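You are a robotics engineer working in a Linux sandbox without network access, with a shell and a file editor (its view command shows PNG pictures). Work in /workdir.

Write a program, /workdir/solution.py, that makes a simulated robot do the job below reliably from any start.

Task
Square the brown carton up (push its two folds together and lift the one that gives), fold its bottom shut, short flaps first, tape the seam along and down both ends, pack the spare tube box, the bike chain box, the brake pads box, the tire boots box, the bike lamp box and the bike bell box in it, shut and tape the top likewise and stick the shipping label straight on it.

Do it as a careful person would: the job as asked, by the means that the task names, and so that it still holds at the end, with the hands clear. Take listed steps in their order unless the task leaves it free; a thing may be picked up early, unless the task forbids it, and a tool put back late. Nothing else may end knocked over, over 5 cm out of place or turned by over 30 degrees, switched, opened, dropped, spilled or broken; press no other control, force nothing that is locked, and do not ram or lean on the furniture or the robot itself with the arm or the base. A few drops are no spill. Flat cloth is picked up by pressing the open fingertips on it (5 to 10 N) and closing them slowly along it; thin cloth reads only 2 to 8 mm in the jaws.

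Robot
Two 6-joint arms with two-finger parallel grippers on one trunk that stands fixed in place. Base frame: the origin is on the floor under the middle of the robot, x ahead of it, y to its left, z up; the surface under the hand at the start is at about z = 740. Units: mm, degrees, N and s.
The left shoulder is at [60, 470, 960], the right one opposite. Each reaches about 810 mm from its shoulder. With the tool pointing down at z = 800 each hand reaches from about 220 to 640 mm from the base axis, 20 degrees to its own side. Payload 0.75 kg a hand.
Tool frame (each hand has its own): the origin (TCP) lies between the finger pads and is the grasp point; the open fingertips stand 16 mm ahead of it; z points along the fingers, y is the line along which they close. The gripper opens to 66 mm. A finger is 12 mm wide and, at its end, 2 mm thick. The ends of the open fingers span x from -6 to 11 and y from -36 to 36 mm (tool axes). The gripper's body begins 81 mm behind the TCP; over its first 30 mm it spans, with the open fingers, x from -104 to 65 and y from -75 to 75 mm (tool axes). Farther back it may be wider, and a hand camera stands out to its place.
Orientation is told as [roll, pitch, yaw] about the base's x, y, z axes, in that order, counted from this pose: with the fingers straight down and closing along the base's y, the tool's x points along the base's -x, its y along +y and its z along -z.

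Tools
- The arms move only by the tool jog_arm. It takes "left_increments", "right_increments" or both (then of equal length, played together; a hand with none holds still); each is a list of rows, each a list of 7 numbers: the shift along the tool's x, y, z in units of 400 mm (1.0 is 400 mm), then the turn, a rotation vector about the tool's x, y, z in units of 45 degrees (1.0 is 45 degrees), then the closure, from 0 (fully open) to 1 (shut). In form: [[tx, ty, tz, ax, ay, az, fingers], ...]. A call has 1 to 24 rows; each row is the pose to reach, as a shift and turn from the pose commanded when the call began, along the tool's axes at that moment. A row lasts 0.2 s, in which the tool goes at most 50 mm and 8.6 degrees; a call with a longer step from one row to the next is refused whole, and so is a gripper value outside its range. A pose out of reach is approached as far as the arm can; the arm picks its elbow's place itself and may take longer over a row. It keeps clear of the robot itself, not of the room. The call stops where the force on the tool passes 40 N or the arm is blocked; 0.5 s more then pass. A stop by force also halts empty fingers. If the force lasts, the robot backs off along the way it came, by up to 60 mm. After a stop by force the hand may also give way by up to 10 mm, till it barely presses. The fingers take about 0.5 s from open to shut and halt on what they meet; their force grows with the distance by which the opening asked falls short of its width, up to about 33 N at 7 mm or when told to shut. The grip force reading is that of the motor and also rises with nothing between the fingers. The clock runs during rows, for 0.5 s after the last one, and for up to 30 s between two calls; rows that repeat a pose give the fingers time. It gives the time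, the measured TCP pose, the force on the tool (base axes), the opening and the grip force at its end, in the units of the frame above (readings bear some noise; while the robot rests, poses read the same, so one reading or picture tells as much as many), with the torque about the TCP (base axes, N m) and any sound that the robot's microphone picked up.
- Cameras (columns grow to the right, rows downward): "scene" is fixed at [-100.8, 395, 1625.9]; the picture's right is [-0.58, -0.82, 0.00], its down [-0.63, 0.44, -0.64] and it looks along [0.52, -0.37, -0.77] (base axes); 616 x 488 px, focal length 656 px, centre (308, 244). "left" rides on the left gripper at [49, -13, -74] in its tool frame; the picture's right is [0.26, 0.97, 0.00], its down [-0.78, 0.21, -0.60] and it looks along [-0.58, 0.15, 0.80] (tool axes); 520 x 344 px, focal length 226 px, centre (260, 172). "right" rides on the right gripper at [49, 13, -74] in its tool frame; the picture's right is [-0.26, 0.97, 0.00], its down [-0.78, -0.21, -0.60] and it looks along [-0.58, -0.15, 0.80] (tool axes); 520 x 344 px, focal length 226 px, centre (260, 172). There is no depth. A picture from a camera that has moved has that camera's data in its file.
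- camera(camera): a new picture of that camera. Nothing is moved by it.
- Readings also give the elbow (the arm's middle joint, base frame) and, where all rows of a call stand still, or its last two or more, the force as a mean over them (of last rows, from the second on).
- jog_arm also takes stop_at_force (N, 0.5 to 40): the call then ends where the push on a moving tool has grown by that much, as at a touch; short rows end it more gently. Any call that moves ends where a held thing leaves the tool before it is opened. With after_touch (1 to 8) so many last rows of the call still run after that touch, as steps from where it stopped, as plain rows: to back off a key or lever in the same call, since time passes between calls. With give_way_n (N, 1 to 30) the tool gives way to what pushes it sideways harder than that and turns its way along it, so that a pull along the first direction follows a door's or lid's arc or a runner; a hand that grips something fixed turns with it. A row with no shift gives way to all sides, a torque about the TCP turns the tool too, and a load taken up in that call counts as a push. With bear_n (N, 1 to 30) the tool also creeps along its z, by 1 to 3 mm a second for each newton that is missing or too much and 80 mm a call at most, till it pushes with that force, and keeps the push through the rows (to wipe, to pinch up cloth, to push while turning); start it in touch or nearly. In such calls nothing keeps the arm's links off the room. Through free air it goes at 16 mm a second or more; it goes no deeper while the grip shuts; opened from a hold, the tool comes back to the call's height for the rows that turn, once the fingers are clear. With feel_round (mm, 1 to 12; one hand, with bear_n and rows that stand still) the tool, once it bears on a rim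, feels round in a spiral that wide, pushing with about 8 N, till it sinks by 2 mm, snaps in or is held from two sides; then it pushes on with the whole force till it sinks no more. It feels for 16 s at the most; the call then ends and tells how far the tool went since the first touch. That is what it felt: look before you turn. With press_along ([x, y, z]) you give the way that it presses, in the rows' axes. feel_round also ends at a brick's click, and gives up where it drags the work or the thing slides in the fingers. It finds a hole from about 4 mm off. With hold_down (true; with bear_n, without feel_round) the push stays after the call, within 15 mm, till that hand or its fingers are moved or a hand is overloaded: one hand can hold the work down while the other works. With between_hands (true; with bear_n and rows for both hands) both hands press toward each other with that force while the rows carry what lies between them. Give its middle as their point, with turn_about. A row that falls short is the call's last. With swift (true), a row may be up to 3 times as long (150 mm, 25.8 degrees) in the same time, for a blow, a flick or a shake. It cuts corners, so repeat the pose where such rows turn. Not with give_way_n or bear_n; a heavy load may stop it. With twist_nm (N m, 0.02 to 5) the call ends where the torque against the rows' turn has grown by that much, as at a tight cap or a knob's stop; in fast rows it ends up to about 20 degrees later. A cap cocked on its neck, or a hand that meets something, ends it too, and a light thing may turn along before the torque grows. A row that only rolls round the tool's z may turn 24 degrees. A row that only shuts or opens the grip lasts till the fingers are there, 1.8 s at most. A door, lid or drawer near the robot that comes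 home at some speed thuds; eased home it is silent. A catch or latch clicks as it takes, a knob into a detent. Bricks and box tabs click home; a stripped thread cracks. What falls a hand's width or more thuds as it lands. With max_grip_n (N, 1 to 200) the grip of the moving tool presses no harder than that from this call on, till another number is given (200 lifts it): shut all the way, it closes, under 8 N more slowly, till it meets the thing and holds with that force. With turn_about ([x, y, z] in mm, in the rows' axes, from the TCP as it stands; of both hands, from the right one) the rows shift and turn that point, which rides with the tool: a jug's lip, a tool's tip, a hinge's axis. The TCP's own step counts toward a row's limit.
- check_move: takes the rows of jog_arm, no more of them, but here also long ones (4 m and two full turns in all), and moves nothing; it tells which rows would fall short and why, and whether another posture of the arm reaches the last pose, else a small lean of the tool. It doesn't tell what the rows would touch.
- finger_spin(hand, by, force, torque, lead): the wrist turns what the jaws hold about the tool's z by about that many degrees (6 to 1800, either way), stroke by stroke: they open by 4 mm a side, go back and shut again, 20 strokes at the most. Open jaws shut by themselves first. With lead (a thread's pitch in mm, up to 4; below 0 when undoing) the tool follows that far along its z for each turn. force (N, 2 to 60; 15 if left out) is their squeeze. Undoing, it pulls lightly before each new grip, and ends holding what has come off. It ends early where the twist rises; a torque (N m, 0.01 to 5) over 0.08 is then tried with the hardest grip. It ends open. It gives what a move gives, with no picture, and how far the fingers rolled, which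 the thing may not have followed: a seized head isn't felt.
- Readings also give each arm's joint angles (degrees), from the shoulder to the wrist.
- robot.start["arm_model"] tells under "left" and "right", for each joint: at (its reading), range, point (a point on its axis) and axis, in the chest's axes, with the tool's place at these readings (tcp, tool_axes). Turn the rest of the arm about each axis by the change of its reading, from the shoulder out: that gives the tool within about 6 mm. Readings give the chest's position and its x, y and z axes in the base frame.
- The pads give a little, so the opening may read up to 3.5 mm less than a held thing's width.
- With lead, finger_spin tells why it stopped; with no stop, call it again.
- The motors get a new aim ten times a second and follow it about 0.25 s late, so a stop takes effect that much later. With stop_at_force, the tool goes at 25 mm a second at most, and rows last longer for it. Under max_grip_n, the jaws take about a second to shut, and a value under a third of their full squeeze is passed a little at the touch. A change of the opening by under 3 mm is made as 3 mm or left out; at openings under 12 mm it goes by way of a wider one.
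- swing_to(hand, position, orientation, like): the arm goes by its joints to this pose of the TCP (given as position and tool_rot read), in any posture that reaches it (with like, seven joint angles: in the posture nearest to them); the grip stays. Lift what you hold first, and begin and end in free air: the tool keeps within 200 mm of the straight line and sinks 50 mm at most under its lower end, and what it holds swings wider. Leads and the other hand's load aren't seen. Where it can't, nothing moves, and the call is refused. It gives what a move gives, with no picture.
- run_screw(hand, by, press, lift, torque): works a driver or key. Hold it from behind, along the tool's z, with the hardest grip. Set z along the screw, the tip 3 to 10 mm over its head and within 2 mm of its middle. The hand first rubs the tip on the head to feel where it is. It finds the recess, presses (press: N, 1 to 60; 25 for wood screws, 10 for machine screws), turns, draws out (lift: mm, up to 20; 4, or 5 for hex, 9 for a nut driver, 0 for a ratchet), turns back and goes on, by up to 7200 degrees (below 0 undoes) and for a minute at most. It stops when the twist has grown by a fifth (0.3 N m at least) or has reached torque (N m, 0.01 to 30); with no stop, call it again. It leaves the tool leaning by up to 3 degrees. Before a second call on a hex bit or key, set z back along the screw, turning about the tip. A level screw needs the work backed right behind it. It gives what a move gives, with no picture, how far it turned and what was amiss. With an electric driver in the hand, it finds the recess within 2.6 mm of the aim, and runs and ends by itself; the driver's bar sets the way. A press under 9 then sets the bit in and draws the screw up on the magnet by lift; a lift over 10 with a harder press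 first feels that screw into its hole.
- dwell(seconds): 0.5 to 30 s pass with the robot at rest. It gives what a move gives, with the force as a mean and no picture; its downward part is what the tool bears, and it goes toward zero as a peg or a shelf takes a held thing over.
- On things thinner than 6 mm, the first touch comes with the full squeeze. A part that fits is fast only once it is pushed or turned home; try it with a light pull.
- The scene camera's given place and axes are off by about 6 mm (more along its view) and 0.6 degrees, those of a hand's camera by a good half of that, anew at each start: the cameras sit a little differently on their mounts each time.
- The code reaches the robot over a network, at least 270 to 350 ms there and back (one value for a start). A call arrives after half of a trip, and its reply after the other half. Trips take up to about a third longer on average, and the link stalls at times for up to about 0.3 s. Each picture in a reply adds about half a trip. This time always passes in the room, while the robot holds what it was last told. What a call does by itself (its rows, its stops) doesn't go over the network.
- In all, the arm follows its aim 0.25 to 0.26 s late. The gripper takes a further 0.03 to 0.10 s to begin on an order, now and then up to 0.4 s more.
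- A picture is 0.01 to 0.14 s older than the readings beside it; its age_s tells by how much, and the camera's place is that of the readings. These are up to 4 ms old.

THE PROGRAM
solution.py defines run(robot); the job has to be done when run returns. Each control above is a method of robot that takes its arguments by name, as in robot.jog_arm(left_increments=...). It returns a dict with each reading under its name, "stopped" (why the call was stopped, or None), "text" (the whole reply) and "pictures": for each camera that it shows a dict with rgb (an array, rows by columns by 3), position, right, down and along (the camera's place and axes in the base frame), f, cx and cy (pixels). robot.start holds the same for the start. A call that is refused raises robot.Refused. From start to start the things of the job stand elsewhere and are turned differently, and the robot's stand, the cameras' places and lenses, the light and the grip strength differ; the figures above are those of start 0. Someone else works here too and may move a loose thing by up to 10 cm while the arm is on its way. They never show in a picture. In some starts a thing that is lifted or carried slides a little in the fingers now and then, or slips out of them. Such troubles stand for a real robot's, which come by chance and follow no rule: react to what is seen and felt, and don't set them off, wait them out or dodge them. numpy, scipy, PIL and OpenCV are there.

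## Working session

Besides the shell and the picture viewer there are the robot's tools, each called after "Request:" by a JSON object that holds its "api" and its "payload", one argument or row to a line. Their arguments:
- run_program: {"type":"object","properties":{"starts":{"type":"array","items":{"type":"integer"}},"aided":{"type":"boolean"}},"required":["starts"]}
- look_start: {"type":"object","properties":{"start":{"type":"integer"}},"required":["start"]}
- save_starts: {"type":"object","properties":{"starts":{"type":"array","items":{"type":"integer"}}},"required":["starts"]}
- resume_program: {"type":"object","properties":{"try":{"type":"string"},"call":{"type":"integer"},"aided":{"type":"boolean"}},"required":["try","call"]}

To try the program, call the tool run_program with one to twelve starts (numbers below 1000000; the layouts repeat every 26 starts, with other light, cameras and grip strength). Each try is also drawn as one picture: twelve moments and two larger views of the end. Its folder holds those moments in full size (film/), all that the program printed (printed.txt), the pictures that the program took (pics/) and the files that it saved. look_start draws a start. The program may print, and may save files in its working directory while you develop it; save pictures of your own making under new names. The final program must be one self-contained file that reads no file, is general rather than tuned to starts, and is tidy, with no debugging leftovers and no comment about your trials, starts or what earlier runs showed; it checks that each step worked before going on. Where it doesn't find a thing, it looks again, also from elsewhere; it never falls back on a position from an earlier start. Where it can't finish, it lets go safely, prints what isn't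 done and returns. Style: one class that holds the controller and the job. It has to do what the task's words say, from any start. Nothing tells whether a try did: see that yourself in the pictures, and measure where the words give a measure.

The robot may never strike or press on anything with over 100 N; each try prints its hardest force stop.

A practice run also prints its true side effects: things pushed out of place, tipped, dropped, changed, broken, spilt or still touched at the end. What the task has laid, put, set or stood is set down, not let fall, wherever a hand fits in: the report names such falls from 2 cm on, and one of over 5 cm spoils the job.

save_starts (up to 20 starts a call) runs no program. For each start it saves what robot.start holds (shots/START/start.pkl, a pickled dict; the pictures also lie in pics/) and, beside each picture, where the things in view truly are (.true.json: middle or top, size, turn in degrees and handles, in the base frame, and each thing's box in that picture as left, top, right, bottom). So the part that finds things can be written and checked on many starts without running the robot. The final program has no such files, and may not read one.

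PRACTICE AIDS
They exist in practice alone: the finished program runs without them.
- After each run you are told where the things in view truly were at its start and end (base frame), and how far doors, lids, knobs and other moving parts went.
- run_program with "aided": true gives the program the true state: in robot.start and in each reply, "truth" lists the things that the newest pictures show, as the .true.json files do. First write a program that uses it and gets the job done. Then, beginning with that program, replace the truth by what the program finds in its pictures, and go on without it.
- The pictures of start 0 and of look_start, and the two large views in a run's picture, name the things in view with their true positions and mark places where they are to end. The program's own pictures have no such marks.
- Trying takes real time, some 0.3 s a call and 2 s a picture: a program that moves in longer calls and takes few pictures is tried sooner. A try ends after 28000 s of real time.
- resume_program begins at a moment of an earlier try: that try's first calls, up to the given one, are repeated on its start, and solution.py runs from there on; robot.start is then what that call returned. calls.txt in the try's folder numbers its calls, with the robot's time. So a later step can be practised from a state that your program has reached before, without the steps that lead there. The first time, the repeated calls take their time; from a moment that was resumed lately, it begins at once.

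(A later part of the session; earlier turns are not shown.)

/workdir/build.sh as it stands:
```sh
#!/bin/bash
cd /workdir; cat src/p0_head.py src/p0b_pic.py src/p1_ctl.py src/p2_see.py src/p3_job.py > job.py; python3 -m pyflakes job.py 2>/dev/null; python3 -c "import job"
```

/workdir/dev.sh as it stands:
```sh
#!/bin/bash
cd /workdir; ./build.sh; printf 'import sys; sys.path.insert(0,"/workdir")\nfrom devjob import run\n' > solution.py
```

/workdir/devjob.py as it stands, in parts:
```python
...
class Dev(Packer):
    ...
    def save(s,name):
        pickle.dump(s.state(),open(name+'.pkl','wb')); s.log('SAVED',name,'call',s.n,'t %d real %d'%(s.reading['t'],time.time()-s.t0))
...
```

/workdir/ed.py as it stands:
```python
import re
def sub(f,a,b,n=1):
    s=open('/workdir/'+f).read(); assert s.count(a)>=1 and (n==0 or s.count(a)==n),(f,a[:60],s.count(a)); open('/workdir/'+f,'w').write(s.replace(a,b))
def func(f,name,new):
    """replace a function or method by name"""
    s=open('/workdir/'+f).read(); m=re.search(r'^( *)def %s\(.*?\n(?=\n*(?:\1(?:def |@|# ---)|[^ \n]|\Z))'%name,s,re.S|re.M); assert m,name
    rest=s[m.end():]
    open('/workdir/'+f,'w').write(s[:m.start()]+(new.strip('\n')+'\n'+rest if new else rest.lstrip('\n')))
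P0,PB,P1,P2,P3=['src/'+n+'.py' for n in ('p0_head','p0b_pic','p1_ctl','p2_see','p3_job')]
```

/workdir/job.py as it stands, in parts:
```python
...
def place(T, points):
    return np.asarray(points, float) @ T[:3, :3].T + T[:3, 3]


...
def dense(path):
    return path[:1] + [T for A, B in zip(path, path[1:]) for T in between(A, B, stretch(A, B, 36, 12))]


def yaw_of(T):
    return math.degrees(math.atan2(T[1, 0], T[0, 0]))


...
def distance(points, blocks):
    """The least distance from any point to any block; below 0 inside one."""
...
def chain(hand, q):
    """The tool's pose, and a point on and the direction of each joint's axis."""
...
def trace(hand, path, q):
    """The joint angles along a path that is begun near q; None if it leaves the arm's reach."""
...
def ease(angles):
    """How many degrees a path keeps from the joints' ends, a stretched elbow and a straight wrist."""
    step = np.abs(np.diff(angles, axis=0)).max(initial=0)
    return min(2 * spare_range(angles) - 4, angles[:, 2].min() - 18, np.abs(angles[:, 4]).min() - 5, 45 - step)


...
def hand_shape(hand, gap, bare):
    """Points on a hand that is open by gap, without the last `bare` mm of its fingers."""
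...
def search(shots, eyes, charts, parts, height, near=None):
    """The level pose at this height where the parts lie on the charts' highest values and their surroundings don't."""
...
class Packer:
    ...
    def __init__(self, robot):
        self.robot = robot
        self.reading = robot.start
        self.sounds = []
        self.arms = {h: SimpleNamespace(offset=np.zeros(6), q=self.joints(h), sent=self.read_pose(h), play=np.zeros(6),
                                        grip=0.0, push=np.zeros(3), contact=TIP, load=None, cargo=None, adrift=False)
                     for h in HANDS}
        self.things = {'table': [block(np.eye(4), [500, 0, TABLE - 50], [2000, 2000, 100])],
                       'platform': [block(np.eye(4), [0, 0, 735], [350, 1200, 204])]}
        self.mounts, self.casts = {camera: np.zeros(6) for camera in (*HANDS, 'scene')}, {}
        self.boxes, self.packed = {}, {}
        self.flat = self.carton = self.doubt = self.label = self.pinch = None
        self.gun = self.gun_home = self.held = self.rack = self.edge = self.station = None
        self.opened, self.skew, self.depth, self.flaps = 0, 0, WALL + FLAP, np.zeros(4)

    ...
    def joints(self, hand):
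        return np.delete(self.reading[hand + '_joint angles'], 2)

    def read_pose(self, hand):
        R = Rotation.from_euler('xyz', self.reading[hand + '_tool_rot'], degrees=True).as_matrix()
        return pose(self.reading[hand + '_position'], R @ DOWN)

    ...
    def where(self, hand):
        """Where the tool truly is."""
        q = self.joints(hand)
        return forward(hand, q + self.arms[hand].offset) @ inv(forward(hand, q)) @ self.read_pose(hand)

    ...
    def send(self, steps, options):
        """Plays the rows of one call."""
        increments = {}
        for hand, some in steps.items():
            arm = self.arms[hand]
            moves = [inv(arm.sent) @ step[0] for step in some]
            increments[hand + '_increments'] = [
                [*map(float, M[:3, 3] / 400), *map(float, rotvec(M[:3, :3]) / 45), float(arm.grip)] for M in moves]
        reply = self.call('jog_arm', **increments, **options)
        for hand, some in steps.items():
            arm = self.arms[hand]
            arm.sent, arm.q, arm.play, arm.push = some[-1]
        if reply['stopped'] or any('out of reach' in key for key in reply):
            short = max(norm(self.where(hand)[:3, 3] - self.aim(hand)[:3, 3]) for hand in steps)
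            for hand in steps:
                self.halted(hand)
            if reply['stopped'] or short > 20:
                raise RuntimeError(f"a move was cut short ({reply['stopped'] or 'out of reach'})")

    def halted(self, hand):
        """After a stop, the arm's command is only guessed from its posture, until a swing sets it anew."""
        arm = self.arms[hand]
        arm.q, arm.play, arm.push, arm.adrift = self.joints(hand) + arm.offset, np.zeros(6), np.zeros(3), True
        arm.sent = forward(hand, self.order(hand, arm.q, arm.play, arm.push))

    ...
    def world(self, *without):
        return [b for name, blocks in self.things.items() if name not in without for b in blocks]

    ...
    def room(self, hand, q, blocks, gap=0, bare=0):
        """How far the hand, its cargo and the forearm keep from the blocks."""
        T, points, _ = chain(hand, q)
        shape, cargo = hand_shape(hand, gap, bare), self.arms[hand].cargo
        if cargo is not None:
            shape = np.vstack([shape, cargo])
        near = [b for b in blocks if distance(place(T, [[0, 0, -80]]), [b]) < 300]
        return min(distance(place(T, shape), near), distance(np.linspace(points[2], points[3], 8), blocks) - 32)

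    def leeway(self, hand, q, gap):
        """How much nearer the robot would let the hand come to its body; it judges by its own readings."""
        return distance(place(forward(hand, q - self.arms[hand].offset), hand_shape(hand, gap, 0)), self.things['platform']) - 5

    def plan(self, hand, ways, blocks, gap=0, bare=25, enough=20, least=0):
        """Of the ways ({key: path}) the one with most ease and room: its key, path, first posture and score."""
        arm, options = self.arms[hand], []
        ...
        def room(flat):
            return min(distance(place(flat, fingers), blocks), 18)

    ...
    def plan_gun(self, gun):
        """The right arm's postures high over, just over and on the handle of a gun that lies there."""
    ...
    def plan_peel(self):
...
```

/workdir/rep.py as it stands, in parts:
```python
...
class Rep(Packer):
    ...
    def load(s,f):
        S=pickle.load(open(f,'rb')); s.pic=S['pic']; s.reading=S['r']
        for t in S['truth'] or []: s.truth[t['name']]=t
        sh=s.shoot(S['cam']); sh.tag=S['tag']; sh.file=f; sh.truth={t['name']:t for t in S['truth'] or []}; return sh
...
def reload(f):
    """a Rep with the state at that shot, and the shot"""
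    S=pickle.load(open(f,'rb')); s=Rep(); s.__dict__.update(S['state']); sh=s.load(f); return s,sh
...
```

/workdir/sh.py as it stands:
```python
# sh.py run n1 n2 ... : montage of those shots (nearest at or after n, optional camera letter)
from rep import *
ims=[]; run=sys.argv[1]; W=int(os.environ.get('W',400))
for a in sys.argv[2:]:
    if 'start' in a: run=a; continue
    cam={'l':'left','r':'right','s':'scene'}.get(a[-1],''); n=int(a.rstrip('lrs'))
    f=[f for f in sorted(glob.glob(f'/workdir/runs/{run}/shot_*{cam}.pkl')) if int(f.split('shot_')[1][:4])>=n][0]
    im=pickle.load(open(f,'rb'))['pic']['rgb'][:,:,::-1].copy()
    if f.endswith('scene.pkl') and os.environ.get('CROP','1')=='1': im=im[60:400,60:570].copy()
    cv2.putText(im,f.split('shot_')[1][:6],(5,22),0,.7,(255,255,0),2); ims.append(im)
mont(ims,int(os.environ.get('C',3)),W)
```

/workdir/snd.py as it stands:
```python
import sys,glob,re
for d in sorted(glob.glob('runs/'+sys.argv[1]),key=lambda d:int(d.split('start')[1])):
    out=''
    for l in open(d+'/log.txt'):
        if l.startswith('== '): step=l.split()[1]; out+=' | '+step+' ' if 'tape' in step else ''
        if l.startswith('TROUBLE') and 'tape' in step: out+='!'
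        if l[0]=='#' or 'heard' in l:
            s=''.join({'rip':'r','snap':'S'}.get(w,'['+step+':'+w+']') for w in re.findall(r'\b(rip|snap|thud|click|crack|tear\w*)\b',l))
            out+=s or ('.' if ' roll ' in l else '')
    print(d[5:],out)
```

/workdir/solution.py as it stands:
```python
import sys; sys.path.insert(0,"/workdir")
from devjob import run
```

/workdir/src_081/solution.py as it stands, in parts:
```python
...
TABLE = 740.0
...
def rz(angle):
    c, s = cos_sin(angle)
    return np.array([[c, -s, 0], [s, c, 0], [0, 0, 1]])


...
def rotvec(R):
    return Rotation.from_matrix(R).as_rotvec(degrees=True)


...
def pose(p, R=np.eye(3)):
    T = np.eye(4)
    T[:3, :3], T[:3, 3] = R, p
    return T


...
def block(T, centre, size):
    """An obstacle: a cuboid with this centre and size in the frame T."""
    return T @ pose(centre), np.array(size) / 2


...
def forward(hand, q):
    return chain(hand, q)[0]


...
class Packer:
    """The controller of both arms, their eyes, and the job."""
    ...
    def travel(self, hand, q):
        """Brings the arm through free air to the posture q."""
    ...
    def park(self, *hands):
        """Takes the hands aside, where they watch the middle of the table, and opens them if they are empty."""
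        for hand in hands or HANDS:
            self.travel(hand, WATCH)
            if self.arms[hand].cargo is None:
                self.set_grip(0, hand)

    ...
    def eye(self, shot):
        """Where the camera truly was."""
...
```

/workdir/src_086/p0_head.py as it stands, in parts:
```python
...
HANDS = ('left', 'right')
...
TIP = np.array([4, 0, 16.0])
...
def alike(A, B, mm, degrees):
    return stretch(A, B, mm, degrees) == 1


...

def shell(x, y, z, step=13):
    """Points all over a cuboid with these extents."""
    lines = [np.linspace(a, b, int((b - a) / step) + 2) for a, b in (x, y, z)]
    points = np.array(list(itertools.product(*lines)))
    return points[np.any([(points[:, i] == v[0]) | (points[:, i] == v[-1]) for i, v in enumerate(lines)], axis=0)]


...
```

```bash
cd /workdir && for s in 62 98 53 85 104 106 109 113 115 117 119 122; do echo -n "$s: "; grep -E "look_at_gun.*held" runs/086_start$s/log.txt | sed 's/.*held//' | tr -s ' ' | tr '\n' ' ' | cut -c1-260; echo; done | grep . ; python3 snd.py '086_*' | cut -c1-150; grep -B12 -A2 "TROUBLE" runs/086_start62/log.txt | cut -c1-150 | head -20
```

```text
62:  0.22 [-10.1 -0.8 1.5 17.6 0.3]  0.59 [-1.2 -0.1 2.2 0.2 0.4]  0.46 [ 0.9 0.4 5.1 -0.3 0.4]  0.46 [3. 0.3 7.4 0.7 0.9]  0.62 [-2.5 -0.2 1.5 -0.2 0.5]  0.51 [-2.9 0. 1.5 0.1 -0. ]  0.52 [-1.4 -0.2 3.4 0.5 0.7] 
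98:  0.62 [-2. -0.5 1.3 0.8 0.3]  0.50 [-2.4 -0.2 0.2 0.2 0.1]  0.50 [-0.4 0.2 1.8 1.2 2.9]  0.63 [-6.9 -0.3 2.6 -2.7 0.3]  0.53 [-8.2 -0.6 2.5 -3.1 0. ]  0.56 [-6.3 0. 4.6 -2.6 1.3] 
53:  0.52 [-1.4 -0.9 3. -0.3 0.3]  0.51 [-1.4 -0.4 1.8 0. -0.1]  0.46 [-0.3 -0.1 3.2 1.2 0.5]  0.58 [-0.4 -0.6 3.6 0.4 0.1]  0.49 [-1.1 -0.2 3.2 0.1 -0.2]  0.53 [1.5 0. 5. 1.2 1.1] 
85:  0.55 [-1.5 -1. 1.6 -0.6 0.4]  0.49 [-1.6 -1.1 1. -0.3 0.2]  0.51 [-0.2 -0.2 3.3 0.1 1.1]  0.54 [-7.5 -1.2 0.2 -1.8 0.1]  0.50 [-6.4 -0.5 -0.9 -2.7 0.3]  0.51 [-4.8 0.2 0.6 -2.2 2.9] 
104:  0.56 [ 0.9 -0.1 3.1 1. 0.2]  0.48 [ 0.6 -0.1 2.4 0.6 0. ]  0.49 [3.3 0.1 3.6 1. 0.5]  0.61 [-1.7 -0.1 2.9 -0.2 0.1]  0.50 [-2.3 -0.5 2.7 -0. 0. ]  0.53 [ 0.3 -0.2 4.1 0.3 1.1] 
106:  0.52 [-1. 0.2 -0. 1.3 0.4]  0.51 [-1.9 0.4 -0.2 0.9 0.4]  0.53 [-1.1 0.8 2.1 1.9 1.2]  0.58 [-1.6 0.6 0.3 0.6 0.6]  0.51 [-2.5 0.2 0.3 1.1 0.3]  0.56 [-0.9 0.7 2.7 1.5 1.6] 
109:  0.51 [-1.8 -0.2 5. -0.9 1.3]  0.48 [-2.3 1.2 3.4 -1.5 0.5]  0.53 [-0.4 1.2 6. 0.2 1.6]  0.55 [-1.1 -0.3 5.1 -0.9 1.2]  0.47 [-0.9 1. 8. -2.4 1.1]  0.48 [ 0.2 0.8 9.9 -1.8 2.4] 
113:  0.56 [-1.6 -0.3 2.8 -0.5 0.4]  0.54 [-1.8 0.3 1.8 -0.9 0.1]  0.55 [-0.4 0. 4.1 -0.2 1.3]  0.58 [-1.1 0.2 1.8 -1. 0.4]  0.50 [-2.5 -0.3 1.9 -1.1 0.2]  0.54 [-0.5 -0.2 3.6 0.4 1.4] 
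115:  0.60 [-2.3 -0.3 1.4 0.3 0.1]  0.45 [-3. -0.3 1.8 0.3 0.2]  0.50 [-0.8 -0.1 2.3 1.3 0.5]  0.60 [-2.5 -0.3 1.2 0.3 0.3]  0.49 [-2.7 0. 1.1 0.6 -0.4]  0.51 [-1.5 0.2 2.8 1.2 1.7] 
117:  0.55 [-2.7 -0.8 2. -1. 0.3]  0.51 [-3.4 -0.2 0.8 -1.6 0.2]  0.54 [-2.7 0.8 3.3 -0.6 1.9]  0.51 [-2.1 -0.8 2.7 -0.4 0.2]  0.51 [-2.3 -0.3 1.5 -0.7 0.1]  0.49 [-0.8 -0.2 3.1 -0. 1.8] 
119:  0.52 [-1.4 -0.6 0.1 0.1 0.7]  0.44 [-1.3 -0.4 -0.7 -0.2 0.2]  0.46 [ 0.2 -0.4 1.8 0.9 0.8]  0.51 [-1. -1. 0.3 0.1 0.5]  0.41 [-1.4 -0.3 0.7 -0.2 0. ]  0.42 [ 1.2 -0.6 1.9 0.6 0.9] 
122:  0.63 [-2.2 -0.9 -3.6 1.5 0. ]  0.56 [-3.3 -0.1 -3.6 1.6 -0.4]  0.52 [-1.8 -0.5 -1.5 2.2 0.8]  0.61 [-1.5 -0.7 -1.2 1.2 0.1]  0.59 [-3. -0.8 -1.8 1.4 -0.4]  0.56 [-1.6 -0.6 -0.3 1.7 1.3] 
086_start53  | tape1 ..rrr...rrrrr.rrrrrr.r...r..r.S.... | tape2 ..rrr....rrrrrrrrrrr....r..r.....S
086_start62  | tape1 !..rrrr..rrrr.rrrrrrr....r.r......S | tape2 ..rrr...rrrrr.rrrrrr....r..r.....S
086_start85  | tape1 ..rrr...rrrrr.rrrrrrr....rr....S... | tape2 ..rrr...rrrrr.rrrrrr.....r..r.....S
086_start98  | tape1 ..rrr...rrrrr.rrrrr.r...rr.....S.. | tape2 ..rrr...rrrrrrrrrrr....r..r.S....
086_start104  | tape1 ..rrr...rrrrr.rrrrrrr....r.r......S | tape2 ..rrr...rrrrr.rrrrrr....r..r...S..
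086_start106  | tape1 ..rrrr..rrrr.rrrrrrr....r.r.S..... | tape2 ..rrr...rrrrr.rrrrrr.....rr.r.S....
086_start109  | tape1 ..rrr...rrrrr.rrrrrrr....r..rS..... | tape2 ..rrr...rrrrr.rrrrrr.....rr.r.S....
086_start113  | tape1 ..rrr...rrrr.rrrrrrr....r..r.S.... | tape2 ..rrr...rrrrr.rrrrrr.....rr.r.....S
086_start115  | tape1 ..rrr...rrrrr.rrrrrrr....rr..S..... | tape2 ..rrr...rrrrr.rrrrrr....rr.r.....S
086_start117  | tape1 ..rrrr..rrrr.rrrrrrr....rr.rS..... | tape2 ..rrr...rrrrr.rrrrrr.....rr.r.....S
086_start119  | tape1 ..rrr...rrrrr.rrrrrrr....r..r..S... | tape2 ..rrr...rrrrrrrrrrrr....rr.r.....S
086_start122  | tape1 ..rrr...rrrrr.rrrrrr.r...r.r.S..... | tape2 ..rrr...rrrrrrrrrrr....rrr.S.....
   fit locate<see_gun 3 0.00 [0. 0. 0.]
  true red tape gun off [-0.8  3. ] 0.2 z 769.0 tilt 0
#297 set_grip r[482 -327 926]e[-1 0 -3]F[0 0 3]g56.0
#298 bend r[482 -328 925]e[-2 0 -5]F[-4 -2 3]g56.0
#299 bend r[477 -325 814]e[0 2 -2]F[-4 -2 4]g56.0
   fit share_of<take_gun shows 0.91 [9559]
#301 bend r[491 -329 755]e[0 0 0]F[-4 0 4]g56.0
#302 take_gun r[492 -331 754]e[1 -2 -1]F[-3 -2 5]g22.0
#303 bend roller[-21 -339 -112]g21.8 T0.30
#304 bend roller[-21 -343 42]g21.8 T0.33
#305 take_gun roller[-21 -343 43]g21.8 T0.28
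   fit look_at_gun<check_gun held 0.22 [-10.1  -0.8   1.5  17.6   0.3]
TROUBLE 306 the tape gun does not sit well in the fingers ['seal', 'take_gun', 'check_gun']
  see 307 trouble kbf=53 ktf=1 fbf=53 ftf=1 off [-0.3  1.5  0.4  0.9] 0.5 gun [ -8.4   2.3 -34. ] -2.7
#308 retreat l[301 377 1091]e[-3 2 1]F[4 -1 6] roller[-21 -343 43]g21.8 T0.27
```

```bash
cd /workdir && ls -d runs/*_start15 runs/*_start41 2>/dev/null | tr '\n' ' '; for d in runs/07*_start15; do awk '/== label/,/SAVED label/' $d/log.txt | grep take_label | head; done; cat > t60.py <<'E'
from rep import *
f='runs/086_start119/shot_0944_scene.pkl'
P=pickle.load(open(f,'rb')); print({k:v for k,v in P['r'].items() if 'reach' in k or k=='stopped'}); print(P['r']['text'][:900])
s,_=reload(f); print(s.joints('right'),s.arms['right'].offset)
p=s.plan_peel(); print(p.key,p.score)
for T,q in zip(p.path,trace('right',p.path,p.q)):
    print(q,chain('right',q)[1][3],s.leeway('right',q,24),s.room('right',q,s.world('feeder','label'),24,25))
E
python3 t60.py | cut -c1-300 | head -50; sed -n '913,918p' runs/086_start119/calls.txt | cut -c1-200
```

```text
runs/078_start15 runs/079_start15 #848 take_label r[343 -519 814]e[0 1 -1]F[-4 -1 4]g24.8
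#849 take_label r[344 -520 828]e[1 0 1]F[3 1 -8]g9.6
#850 take_label r[345 -521 831]e[2 0 4]F[2 1 2]
#851 take_label r[324 -515 914]e[1 1 1]F[2 -2 -6]
#852 take_label r[323 -516 956]e[0 0 1]F[1 1 -4]
{'stopped': None, 'right hand out of reach, approached as far as the arm can': "row 7 (row 7: the arm would meet the robot's body; short by 4.0 mm and 0.0 degrees)"}
t: 2610.6
left_position: [293.7, 374.7, 1107.5]
left_tool_rot: [35.9, -15.1, -114.3]
left_wrist_force: [2.4, -1.7, 2.0]
left_ft_torque: [0.08, -0.18, 0.1]
left_finger_gap: 65.6
left_gripper_force: 0.1
left_joint angles: [3.4, -41.3, 0.0, 123.8, 25.9, 68.4, -109.3]
left_elbow: [-93.1, 479.0, 1225.0]
right_position: [318.8, -503.8, 835.6]
right_tool_rot: [-67.2, 6.9, 59.4]
right_wrist_force: [-1.7, 0.5, 5.8]
right_ft_torque: [0.06, 0.18, -0.11]
right_finger_gap: 25.4
right_gripper_force: 0.0
right_joint angles: [33.0, 24.8, 0.0, 165.7, 63.0, -71.9, -87.4]
right_elbow: [211.1, -372.0, 1206.8]
right hand out of reach, approached as far as the arm can: row 7 (row 7: the arm would meet the robot's body; short by 4.0 mm and 0.0 degrees)
right joints allow a turn about the tool's z of: [170.0, -80.0]
chest position: [0.1, -0.1, 960.0]
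chest axes: [[1.0, 0.0, 0.0], [0.0, 1.0, 0.0], [0.0, 0.0, 1.0
[ 33.   24.8 165.7  63.  -71.9 -87.4] [-0.1 -0.  -0.2  0.3  0.6 -2. ]
(25, -20, -1) 16.76851114759693
[  32.5   10.2  167.    68.   -65.5 -101.9] [ 166.7 -402.2  945.1] 12.49088946538549 17.025086820834336
[ 32.5  29.8 164.6  62.  -72.8 -85.3] [ 166.7 -402.2  900.1] 11.001267061573685 15.012773050893372
[ 27.8  28.7 162.5  58.5 -72.2 -88.7] [ 182.3 -405.6  900.1] 19.892701827748137 25.68907633289544
[ 27.8  24.1 163.3  59.6 -70.2 -92.1] [ 182.3 -405.6  912.1] 26.513698419126285 30.633530922655098
[ 27.8  16.8 164.3  61.8 -67.1 -98.1] [ 182.3 -405.6  930.1] 26.45846854168815 30.633530922655297
[  30.6    5.9  166.3   68.3  -63.5 -107. ] [ 172.5 -403.5  955.1] 22.71345826819996 27.579650000329448
[  33.8  -10.2  167.    79.5  -60.  -124. ] [ 162.8 -401.3  990.1] 46.82517347054894 52.12682075868977
[  33.8  -27.9  163.1   92.5  -58.5 -149.1] [ 162.8 -401.3 1040.1] 91.71401602937327 97.55244714343227
913 2544.2 s jog_arm
914 2546.4 s jog_arm
915 2548.9 s jog_arm
916 2550.3 s jog_arm
917 2552.2 s jog_arm
918 2557.9 s jog_arm
```

```bash
cd /workdir && python3 sh.py 086_start119 944s 936r; ls runs/086_start119/film | head -20
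```

```text
00_0s.png
01_274s.png
02_633s.png
03_1129s.png
04_1485s.png
05_1825s.png
06_2130s.png
07_2395s.png
08_2571s.png
09_2632s.png
10_2702s.png
11_2783s.png
```

View /workdir/runs/086_start119/film.png

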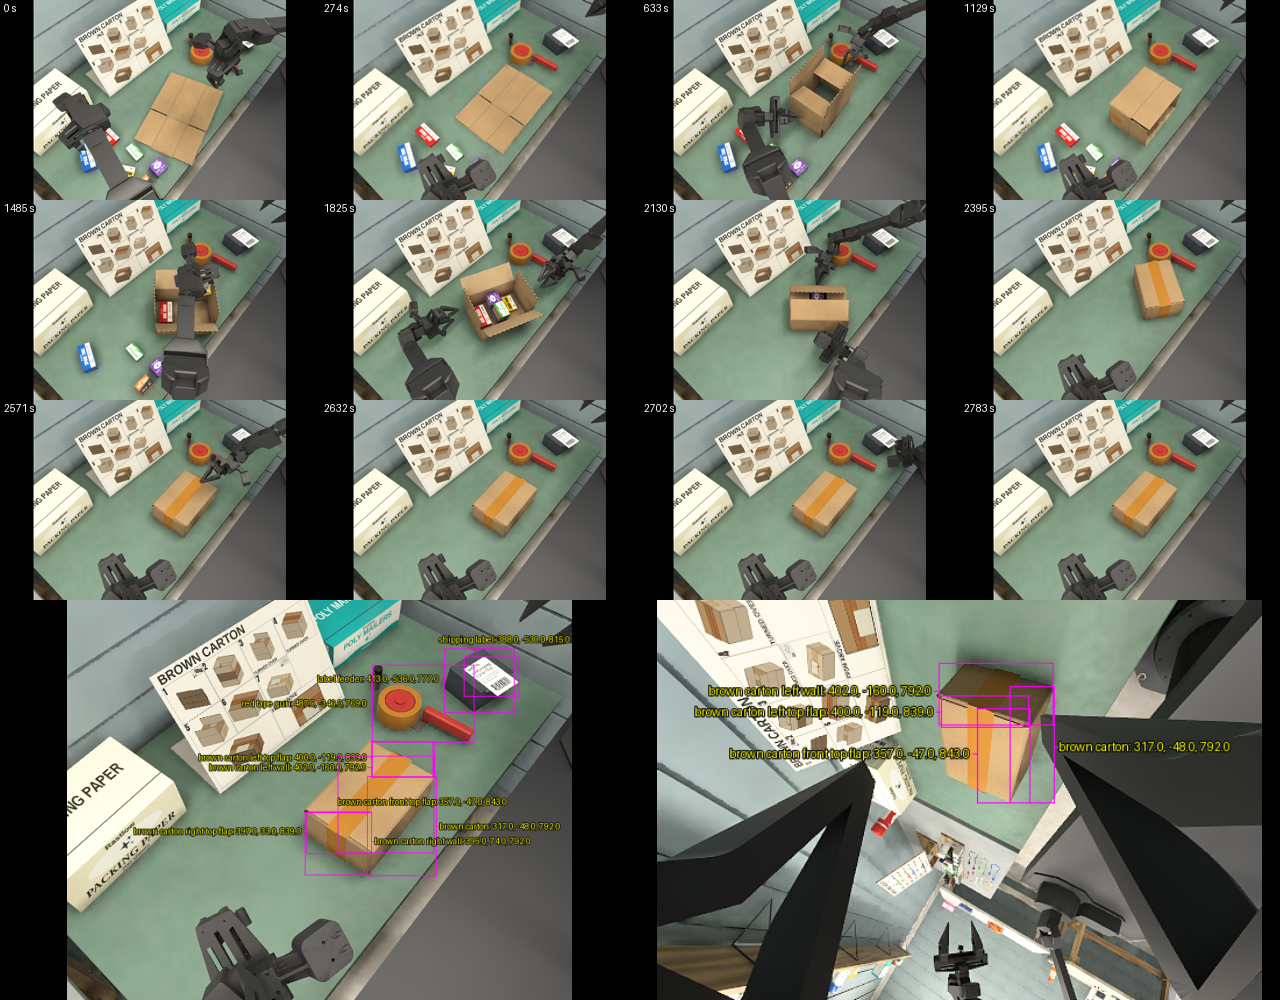

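```bash
cd /workdir && cat > probe.py <<'E'
from devjob import *
def run(robot):
    d=Packer(robot); d.things['back']=[block(np.eye(4),[600,0,TABLE],[800,1600,220])]
    d.park()
    q0=np.array([25,-10,150,58,-65,-100.]); d.travel('right',q0)
    rng=np.random.default_rng(1); out=[]; arm=d.arms['right']
    while len(out)<700:
        q=np.array([rng.uniform(-20,70),rng.uniform(0,55),rng.uniform(135,174),rng.uniform(-90,90),rng.uniform(-95,-35),rng.uniform(-170,100)])
        T,P,_=chain('right',q)
        base=[block(pose([60,-470,872],rz(a)),[0,0,0],[204,84.5,80]) for a in (0,45,90,135)]
        r=d.room('right',q,d.things['platform']+base,66)
        if not -15<r<45: continue
        rows=[]
        for u in np.linspace(0,1,9)[1:]:
            M=inv(arm.sent)@forward('right',q0+(q-q0)*np.array([u,u**3,u**3,u**.5,u**.5,u**.5]))
            rows.append([*map(float,M[:3,3]/400),*map(float,rotvec(M[:3,:3])/45),0.0])
        try: rep=robot.check_move(right_increments=rows)
        except robot.Refused as e: out.append((q,'REFUSED '+str(e))); continue
        out.append((q,rep['text']))
    pickle.dump(out,open('probe.pkl','wb'))
E
printf 'import sys; sys.path.insert(0,"/workdir")\nfrom probe import run\n' > solution.py
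```

```text
(no output)
```

Request:
{"api": "run_program", "payload": {
  "starts": [119],
  "aided": true
}}

```text
start 119: the program ran to its end; ended at 277 s after 708 calls; force stops 0; side effects: none; picture: runs/087_start119/film.png
truly, at the start (base frame, mm): brown carton middle [371.0, 68.0, 742.0], turned -76.0 degrees; spare tube box middle [549.0, 388.0, 760.0], turned -27.0 degrees; brown carton inside top [328.0, 57.0, 823.0], turned -76.0 degrees; bike chain box middle [563.0, 269.0, 752.0], turned -4.0 degrees; brake pads box middle [399.0, 332.0, 751.0], turned 28.0 degrees; tire boots box middle [424.0, 248.0, 751.0], turned -8.0 degrees; bike lamp box middle [307.0, 321.0, 757.0], turned -94.0 degrees; bike bell box middle [310.0, 237.0, 759.0], turned -97.0 degrees; shipping label middle [388.0, -530.0, 815.0], turned -103.0 degrees; brown carton back bottom flap middle [322.0, -110.0, 751.0], turned to 0.0 degrees (shut 90.0, open 0.0); brown carton front bottom flap middle [282.0, 45.0, 742.0], turned to 0.0 degrees (shut 90.0, open 0.0); brown carton back wall middle [410.0, -87.0, 751.0], turned to 178.0 degrees (shut 90.0, open 0.0); brown carton left bottom flap middle [277.0, 80.0, 748.0], turned to 0.0 degrees (shut 90.0, open 0.0); brown carton left top flap middle [447.0, 124.0, 748.0], turned to 0.0 degrees (shut 90.0, open 0.0); brown carton left wall middle [362.0, 102.0, 748.0], turned to 2.0 degrees (shut 90.0, open 0.0); brown carton front top flap middle [459.0, 91.0, 742.0], turned to 0.0 degrees (shut 90.0, open 0.0)
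truly, at the end (base frame, mm): brown carton middle [371.0, 68.0, 742.0], turned -76.0 degrees; spare tube box middle [549.0, 388.0, 760.0], turned -27.0 degrees; brown carton inside top [328.0, 57.0, 823.0], turned -76.0 degrees; bike chain box middle [563.0, 269.0, 752.0], turned -4.0 degrees; brake pads box middle [399.0, 332.0, 751.0], turned 28.0 degrees; tire boots box middle [424.0, 248.0, 751.0], turned -8.0 degrees; bike lamp box middle [307.0, 321.0, 757.0], turned -94.0 degrees; bike bell box middle [310.0, 237.0, 759.0], turned -97.0 degrees; shipping label middle [388.0, -530.0, 815.0], turned -103.0 degrees; label feeder middle [413.0, -536.0, 777.0], turned -103.0 degrees; red tape gun middle [480.0, -349.0, 769.0], turned 2.0 degrees
truly, parts that move: brown carton back bottom flap turns from 90 (shut) to 0 (open) degrees: 0 at the start, 0 to 0 on the way, 0 at the end; brown carton front bottom flap turns from 90 (shut) to 0 (open) degrees: 0 at the start, 0 to 0 on the way, 0 at the end; brown carton back wall turns from 90 (shut) to 0 (open) degrees: 178 at the start, 178 to 178 on the way, 178 at the end; brown carton left bottom flap turns from 90 (shut) to 0 (open) degrees: 0 at the start, 0 to 0 on the way, 0 at the end; brown carton left top flap turns from 90 (shut) to 0 (open) degrees: 0 at the start, 0 to 0 on the way, 0 at the end; brown carton left wall turns from 90 (shut) to 0 (open) degrees: 2 at the start, 2 to 2 on the way, 2 at the end; brown carton front top flap turns from 90 (shut) to 0 (open) degrees: 0 at the start, 0 to 0 on the way, 0 at the end; brown carton back top flap turns from 90 (shut) to 0 (open) degrees: 0 at the start, 0 to 0 on the way, 0 at the end
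```

```bash
cd /workdir && ./dev.sh; python3 - <<'E' | cut -c1-420 | head -30
import pickle,re,collections
o=pickle.load(open('runs/087_start119/probe.pkl','rb'))
c=collections.Counter(re.sub(r'[-\d.]+','N',t)[:260] for q,t in o)
for k,v in c.most_common(8): print(v,repr(k))
print([t for q,t in o if 'body' in t][:2])
E
```

```text
644 'every row is in reach'
49 "right hand would fall short: row N (row N: the arm would meet the robot's body; short by N mm and N degrees; no clear posture reaches the last pose from here; it does with the tool turned by [N, N, N] degrees about the base axes)"
4 'right hand would fall short: row N (row N: joint N at its end (N is at the shoulder); short by N mm and N degrees; another posture of the arm reaches the last pose)'
3 "right hand would fall short: row N (row N: the arm would meet the robot's body; short by N mm and N degrees; no clear posture reaches the last pose from here)"
["right hand would fall short: row 8 (row 8: the arm would meet the robot's body; short by 22.0 mm and 5.0 degrees; no clear posture reaches the last pose from here; it does with the tool turned by [-13.0, 5.0, -26.0] degrees about the base axes)", "right hand would fall short: row 8 (row 8: the arm would meet the robot's body; short by 9.0 mm and 2.0 degrees; no clear posture reaches the last pose from here; it does
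```

```bash
cd /workdir && cat > t61.py <<'E'
from rep import *
import re
o=pickle.load(open('runs/087_start119/probe.pkl','rb')); s=Rep()
base=[block(pose([60,-470,872],rz(a)),[0,0,0],[204,84.5,80]) for a in (0,45,90,135)]
rows=[]
o.append((np.array([33,24.8,165.7,63,-71.9,-87.4]),'body short by 0 mm')); o.append((np.array([42.4,35.,136.6,-52.5,-77.7,-10.8]),'body short by 0 mm'))
for q,t in o:
    if 'joint' in t: continue
    T,P,_=chain('right',q); H=hand_shape('right',66,0); pts=place(T,H)
    d=[distance(p[None],s.things['platform']) for p in pts]; i=int(np.argmin(d))
    sh=float(re.search(r'short by ([\d.]+)',t).group(1)) if 'body' in t else -1
    rows.append((sh,d[i],distance(pts,base),distance(np.linspace(P[2],P[3],8),base)-32,*H[i],*pts[i]))
R=np.array(rows); np.save('probe.npy',R)
F=R[R[:,0]>=0]; print(F[np.argsort(-F[:,1])][:22])
G=R[R[:,0]<0]; print('ok');print(G[np.argsort(G[:,1])][:14]); print(G[np.argsort(G[:,3])][:4]); print(G[np.argsort(G[:,2])][:4])
E
python3 t61.py | head -60
```

```text
[[  10.    42.2   -8.7   -4.2   67.    25.   -97.    61.6 -337.7  879.2]
 [   0.    16.2  -18.3  -11.5   30.    75.  -108.   191.2 -466.6  812.1]
 [   5.    12.5  113.8   93.6  -35.    30.  -200.   187.5 -255.5  834.5]
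 [  22.     8.3  -12.9   11.6  -37.    75.   -81.   163.6 -519.4  845.3]
 [  17.     5.4   -8.9   10.9  -37.    75.   -81.   125.5 -566.4  842.4]
 [   0.     3.9  134.8  124.3    7.7   75.   -81.   178.9 -182.2  830.4]
 [   7.     2.4    3.7    1.5  -11.7   30.  -200.   177.4 -460.3  829. ]
 [  34.     0.4   73.4   84.    35.    30.  -200.   175.4 -323.   764.3]
 [   8.     0.3  102.3   84.4  -35.    30.  -200.   175.3 -283.4  773.3]
 [   6.     0.    16.2    2.8   35.    30.  -200.   175.  -488.4  815.7]
 [   6.    -0.4   -2.5    2.4   35.    10.  -154.   173.7 -375.5  836.6]
 [   5.    -2.    33.2   28.2  -14.7   75.   -81.   166.5 -252.   835. ]
 [   9.    -2.1   -9.6    4.3  -11.7  -30.  -200.   166.7 -410.6  834.9]
 [   7.    -5.    -3.4   -2.2   35.   -30.  -154.   165.1 -545.6  832. ]
 [  19.    -5.1  -10.3  -13.1   30.   -50.   -99.   169.9 -297.7  831.6]
 [   6.    -5.6   16.    52.6  -37.   -75.  -108.   169.4 -518.8  819.4]
 [  39.    -6.1   -5.4  -14.1  -11.7   30.  -200.   161.6 -468.9  830.9]
 [  19.    -6.1    1.     1.7   35.    30.  -200.   163.3 -475.3  830.9]
 [   9.    -6.8   39.4   20.8  -35.    30.  -200.   168.2 -370.7  807.8]
 [   4.    -7.2   72.8   69.1   67.    25.   -73.    86.  -196.7  829.8]
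 [  13.    -7.8  -10.1  -14.8  -25.8   75.  -108.   164.  -523.1  829.2]
 [  11.    -8.5   40.    46.7   17.2   46.4  -11.   164.2 -202.2  828.5]]
ok
[[  -1.   -14.5   29.7   43.6   35.   -30.  -177.   155.8 -304.7  822.5]
 [  -1.   -14.1   91.4  100.9 -125.    25.  -145.   160.9 -173.   812.2]
 [  -1.   -13.3   31.1   19.2   35.   -30.  -131.   161.7 -300.8  823.6]
 [  -1.   -12.9   48.4   35.2 -125.    25.  -145.   162.1 -280.7  775.3]
 [  -1.   -12.8   -1.8   12.5   35.   -30.  -154.   162.2 -441.   818.2]
 [  -1.   -12.6   18.8   27.4 -125.    25.  -145.   162.4 -392.   821. ]
 [  -1.   -12.4   46.2   44.6   35.   -30.  -177.   152.9 -339.4  824.6]
 [  -1.   -12.2   67.9   85.    35.    30.  -200.   162.8 -253.1  821.2]
 [  -1.   -11.3    7.3   18.8   30.   -75.  -108.   163.7 -437.6  742. ]
 [  -1.   -11.3   44.8   48.8   67.     1.   -73.   163.7 -330.4  708.9]
 [  -1.   -11.    23.2   45.7   11.7  -30.  -200.   163.  -338.3  826. ]
 [  -1.   -10.5   56.2   97.2 -125.   -25.  -145.   164.5 -424.7  773.9]
 [  -1.   -10.4   20.9   78.  -125.   -25.  -145.   164.6 -466.1  798.4]
 [  -1.   -10.3    7.1   32.9  -37.    75.   -81.   161.6 -285.3  826.7]]
[[  -1.    16.4  -11.4  -15.    30.    75.   -99.   180.7 -358.   852.4]
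 [  -1.    36.5  -11.   -13.5   30.    75.  -108.   211.5 -542.5  831.4]
 [  -1.     8.7   -2.   -12.3   30.    75.   -81.    96.3 -292.4  845.7]
 [  -1.    31.6  -10.8  -12.    67.     1.   -97.   206.6 -523.6  832.9]]
[[  -1.    32.8  -14.9   -9.2   67.    25.   -97.   202.3 -381.8  855.2]
 [  -1.    25.2  -14.4    8.2  -37.   -75.  -108.   200.2 -522.2  823.9]
 [  -1.    18.   -11.9   -5.2 -125.   -12.5 -145.   192.4 -366.6  841.6]
 [  -1.     5.7  -11.6   18.4   67.     1.   -73.    66.1 -339.8  842.7]]
```

```bash
cd /workdir && cat > e.py <<'E'
from ed import *
sub(P1,"""                                        grip=0.0, push=np.zeros(3), contact=TIP, load=None, cargo=None, adrift=False)
                     for h in HANDS}""","""                                        grip=0.0, push=np.zeros(3), contact=TIP, load=None, cargo=None, adrift=False,
                                        balked=[]) for h in HANDS}
        plinths = [block(pose([60, y, 872], rz(angle)), [0, 0, 0], [184, 76, 80]) for y in (470, -470) for angle in (0, 45, 90, 135)]""")
sub(P1,"'platform': [block(np.eye(4), [0, 0, 735], [350, 1200, 204])]}","'platform': [block(np.eye(4), [0, 0, 735], [350, 1200, 204]), *plinths]}")
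func(P1,'leeway','''    def leeway(self, hand, q, gap):
        """How much nearer the robot, going by its readings, lets the hand come to its body; little where it has balked."""
        T = forward(hand, q - self.arms[hand].offset)
        clear = distance(place(T, hand_shape(hand, gap, 0)), near(T, self.things['platform'])) - 5
        return min(clear, 1) if any(alike(T, balked, 30, 8) for balked in self.arms[hand].balked) else clear
''')
sub(P1,"""        near = [b for b in blocks if distance(place(T, [[0, 0, -80]]), [b]) < 300]
        return min(distance(place(T, shape), near), distance""","""        return min(distance(place(T, shape), near(T, blocks)), distance""")
sub(P0,'''def shell(x, y, z''','''def near(T, blocks):
    """The blocks that a hand in this pose or its cargo may come close to."""
    middle = place(T, [[0, 0, -80]])
    return [b for b in blocks if distance(middle, [b]) < 300]


def shell(x, y, z''')
sub(P1,"""        if reply['stopped'] or any('out of reach' in key for key in reply):
            short = max(norm(self.where(hand)[:3, 3] - self.aim(hand)[:3, 3]) for hand in steps)
            for hand in steps:
                self.halted(hand)
            if reply['stopped'] or short > 20:""","""        balking = [hand for hand in steps if any(hand in key and 'out of reach' in key for key in reply)]
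        for hand in balking:
            self.arms[hand].balked.append(self.read_pose(hand))
        if reply['stopped'] or balking:
            short = max(norm(self.lag(hand)) for hand in steps)
            for hand in steps:
                self.halted(hand)
            if reply['stopped'] or short > 10:""")
E
PYTHONPATH=. python3 e.py; grep -nE '\bnear\b' src/*.py | grep -v '"""' | grep -v '^src/p0_head.py:[0-9]*:#' | cut -c1-150 | head -40
```

```text
src/p0_head.py:194:def near(T, blocks):
src/p0b_pic.py:171:def search(shots, eyes, charts, parts, height, near=None):
src/p0b_pic.py:187:    if near is not None:
src/p0b_pic.py:188:        seeds = seeds[norm(seeds - near[:2, 3], axis=1) < 130 + norm(high - low) / 2]
src/p1_ctl.py:190:        return min(distance(place(T, shape), near(T, blocks)), distance(np.linspace(points[2], points[3], 8), blocks) - 32)
src/p1_ctl.py:195:        clear = distance(place(T, hand_shape(hand, gap, 0)), near(T, self.things['platform'])) - 5
src/p2_see.py:84:    def locate(self, shots, parts, paints, height, near=None, least=0.3, **colouring):
src/p2_see.py:88:        for attempt in range(near is None, 4):
src/p2_see.py:89:            rough = search(shots, eyes, charts, parts, height, near) if attempt else near
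src/p2_see.py:109:    def match_card(self, shots, near, shape, spread):
src/p2_see.py:114:            parts = [place(moved(near, x), part) for part in shape(x[3:])]
src/p2_see.py:119:        return hits.sum() / (len(hits) + 20), moved(near, x), x[3:]
src/p2_see.py:131:            near, _ = self.locate(shots, sleeve_parts(guess), CARD, TABLE, self.flat, 0.1, without=['gun'])
src/p2_see.py:132:            if near is not None:
src/p2_see.py:133:                near = facing(near, X)
src/p2_see.py:134:                share, near, x = self.match_card(shots, near, lambda x: sleeve_parts(guess + x[0]), [10])
src/p2_see.py:136:                    most, flat, opened = share, near, guess + x[0]
src/p3_job.py:244:            near, last = on_folds(self.flat, opened, 0, 0, tilts, 8), on_folds(self.flat, 90, 0, 70, (47, 55))
src/p3_job.py:245:            return {hand: self.plan(hand, {0: [shift(near[hand], 70 * Z), near[hand], last[hand]]}, [], least=-10)
src/p3_job.py:258:        flat, along, near = self.flat, self.flat[:3, 1], on_folds(self.flat, opened, 0, 0, tilts, 8)
src/p3_job.py:260:        self.go({hand: shift(near[hand], 20 * Z) for hand in HANDS}, 15)
src/p3_job.py:261:        self.go(near, 6)
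```

```bash
cd /workdir && cat > e.py <<'E'
from ed import *
sub(P0,"def near(T, blocks):","def around(T, blocks):")
sub(P1,"near(T, ","around(T, ",2)
sub(P1,"""        plinths = [block(pose([60, y, 872], rz(angle)), [0, 0, 0], [184, 76, 80]) for y in (470, -470) for angle in (0, 45, 90, 135)]""",
"""        plinths = [block(pose([60, y, 872], rz(45 * i)), [0, 0, 0], [184, 76, 80]) for y in (470, -470) for i in range(4)]""")
E
PYTHONPATH=. python3 e.py; ./dev.sh; cat > t62.py <<'E'
from rep import *
seen={}
for f in sorted(glob.glob('runs/0[78]*/tape2.pkl')):
    seen[int(f.split('start')[1].split('/')[0])%26]=f
def load(f):
    s=Rep(); fresh=s.arms; P=s.things['platform']; st=pickle.load(open(f,'rb')); st.pop('calls'); s.__dict__.update(st); s.things['platform']=P
    for h in HANDS: s.arms[h]=SimpleNamespace(**{**vars(fresh[h]),**vars(s.arms[h])})
    return s
if __name__=='__main__':
  for k,f in sorted(seen.items()):
    s=load(f)
    try: p=s.plan_peel(); r=(p.key,round(float(p.score),1))
    except RuntimeError as e: r=e
    try: g=round(float(s.plan_gun(s.gun).score),1)
    except RuntimeError as e: g=e
    print(k,s.label[:2,3],round(yaw_of(s.label)),r,'gun',s.gun[:2,3],round(yaw_of(s.gun)),g)
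E
python3 t62.py | head -30
```

```text
0 [ 496.3 -540. ] 1 ((25, 0, -1), 19.5) gun [ 461.1 -390.1] -2 16.0
1 [ 466.  -545.3] 2 ((25, 0, -1), 19.4) gun [ 420.1 -368. ] 8 11.5
2 [ 474.3 -511.1] -38 ((35, 0, 1), 19.7) gun [ 481.2 -324.1] 22 16.0
3 [ 597.4 -525.5] -30 ((25, 0, 1), 19.8) gun [ 534.2 -353.2] 6 16.0
4 [ 514.6 -548.9] 10 ((25, 0, -1), 19.6) gun [ 542.4 -343.6] 5 16.0
5 [ 556.2 -525.3] 6 ((25, 0, -1), 19.5) gun [ 485.4 -328.7] 22 16.0
7 [ 741.1 -475.9] 3 ((25, -20, 1), 19.4) gun [ 635.  -296.7] -3 7.8
8 [ 379.6 -470.5] 6 ((25, -40, -1), 3.2) gun [ 489.  -316.1] -4 12.4
9 [ 569.3 -508.2] -11 ((25, 0, -1), 18.5) gun [ 481.4 -345.8] 5 16.0
10 [ 549.2 -493.5] 23 ((25, -20, -1), 19.5) gun [ 520.2 -314. ] -3 13.0
11 [ 515.  -528.4] 10 ((25, 0, -1), 19.5) gun [ 501.  -332.8] -2 15.0
12 [ 523.1 -504.9] -3 ((25, 0, -1), 15.1) gun [ 580.  -323.6] 12 14.7
13 [ 432.3 -542.6] 2 ((35, 0, -1), 19.3) gun [ 485.2 -361.1] -10 16.0
14 [ 424.9 -522.9] -14 ((35, 0, -1), 7.3) gun [ 437.6 -327.4] 8 16.0
15 [ 387.1 -531.4] -13 ((25, -30, -1), 19.5) gun [ 488.1 -345.6] 3 16.0
16 [ 397.8 -508. ] -9 ((25, -40, -1), 19.6) gun [ 457.9 -341.2] 6 15.0
17 [ 661.8 -525.7] 10 ((25, 0, -1), 18.9) gun [ 546.6 -342. ] 6 16.0
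18 [ 475.5 -477.5] -32 ((25, 0, 1), 19.9) gun [ 541.2 -324.2] 0 14.4
19 [ 517.5 -512.2] -21 ((25, 0, -1), 19.8) gun [ 597.8 -367. ] 2 10.0
20 [ 471.6 -515.6] -1 ((25, 0, 1), 18.4) gun [ 509.4 -360.4] 4 16.0
21 [ 489.7 -500. ] 0 ((25, 0, 1), 16.7) gun [ 458.4 -352. ] 9 15.0
22 [ 485.3 -497.8] 0 ((25, 0, 1), 18.6) gun [ 442.5 -347.2] 12 15.0
```

```bash
cd /workdir && cat > t63.py <<'E'
from t62 import *
for k in (8,14,15,16):
    s=load(seen[k]); P=s.things['platform']; s.things['platform']=P[:1]; p=s.plan_peel(); print(k,seen[k],'old',p.key,round(float(p.score),1),s.arms['right'].offset); s.things['platform']=P
    got={}
    def plan(hand,ways,*a,**kw): got.update(ways); raise RuntimeError
    s.plan=plan
    try: s.plan_peel()
    except RuntimeError: pass
    del s.plan; out=[]
    for key,w in got.items():
        try:
            p=s.plan('right',{key:w},s.world('feeder','label'),24,least=-4); A=trace('right',dense(w),p.q)
            who=min((min(s.room('right',q,b,24,25) for q in A),n) for n,b in s.things.items() if n not in('feeder','label'))
            out.append((round(float(p.score),1),key,round(ease(A)),who[1]))
        except RuntimeError: pass
    print('  ',sorted(out,reverse=True)[:12])
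E
python3 t63.py | head -30
```

```text
8 runs/085_start86/tape2.pkl old (25, -40, -1) 3.2 [ 0.3  0.1 -0.5  1.3  0.1 -4.3]
   [(6.0, (40, -50, -1), 38, 'gun'), (6.0, (35, -50, -1), 31, 'gun'), (3.2, (25, -40, -1), 28, 'platform'), (1.4, (40, -40, -1), 5, 'platform'), (0.8, (35, -40, -1), 22, 'platform'), (0.6, (25, -50, -1), 37, 'gun'), (-4.4, (40, 20, -1), 24, 'platform'), (-5.4, (40, -50, 1), 14, 'platform'), (-5.8, (40, -60, 1), 34, 'platform'), (-6.6, (40, 10, -1), 13, 'platform')]
14 runs/085_start92/tape2.pkl old (25, 0, -1) 14.6 [ 0.9 -0.1  0.4 -1.   0.9  0.3]
   [(19.8, (25, -20, 1), 31, 'platform'), (19.7, (35, -40, 1), 23, 'gun'), (19.7, (25, -20, -1), 34, 'platform'), (19.7, (25, -30, -1), 37, 'gun'), (19.6, (35, 20, 1), 26, 'wall'), (19.5, (40, -30, -1), 37, 'gun'), (19.5, (35, -30, -1), 37, 'gun'), (19.4, (40, 20, -1), 25, 'platform'), (19.4, (40, -20, -1), 35, 'gun'), (19.4, (35, 30, -1), 33, 'platform'), (19.4, (35, 20, -1), 24, 'platform'), (19.3, (40, 40, -1), 37, 'wall')]
15 runs/086_start119/tape2.pkl old (25, -20, -1) 16.0 [-0.1 -0.  -0.2  0.3  0.6 -2. ]
   [(20.0, (35, -60, 1), 34, 'table'), (19.7, (40, -60, 1), 22, 'gun'), (19.6, (40, -50, 1), 16, 'platform'), (19.5, (40, -30, -1), 36, 'platform'), (19.5, (25, -30, -1), 31, 'gun'), (19.4, (35, -30, -1), 35, 'platform'), (18.2, (25, -60, 1), 39, 'table'), (17.8, (40, -40, -1), 38, 'gun'), (15.7, (35, -40, -1), 38, 'gun'), (14.3, (40, -20, -1), 26, 'platform'), (12.1, (25, -40, -1), 37, 'gun'), (11.5, (40, -40, 1), 38, 'platform')]
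16 runs/078_start16/tape2.pkl old (25, -20, -1) 19.4 [ 0.1  0.1  0.1 -1.1  1.7 -1.4]
   [(19.6, (40, -40, -1), 38, 'gun'), (19.6, (25, -30, -1), 34, 'platform'), (19.6, (25, -40, -1), 38, 'gun'), (19.5, (40, -30, -1), 36, 'platform'), (19.5, (35, -40, -1), 38, 'gun'), (19.4, (35, -30, -1), 36, 'platform'), (19.3, (40, -20, -1), 29, 'platform'), (19.2, (40, 40, -1), 37, 'platform'), (19.2, (40, 30, -1), 31, 'platform'), (19.2, (40, 20, -1), 21, 'platform'), (19.2, (40, -40, 1), 38, 'platform'), (19.2, (40, -50, 1), 39, 'gun')]
```

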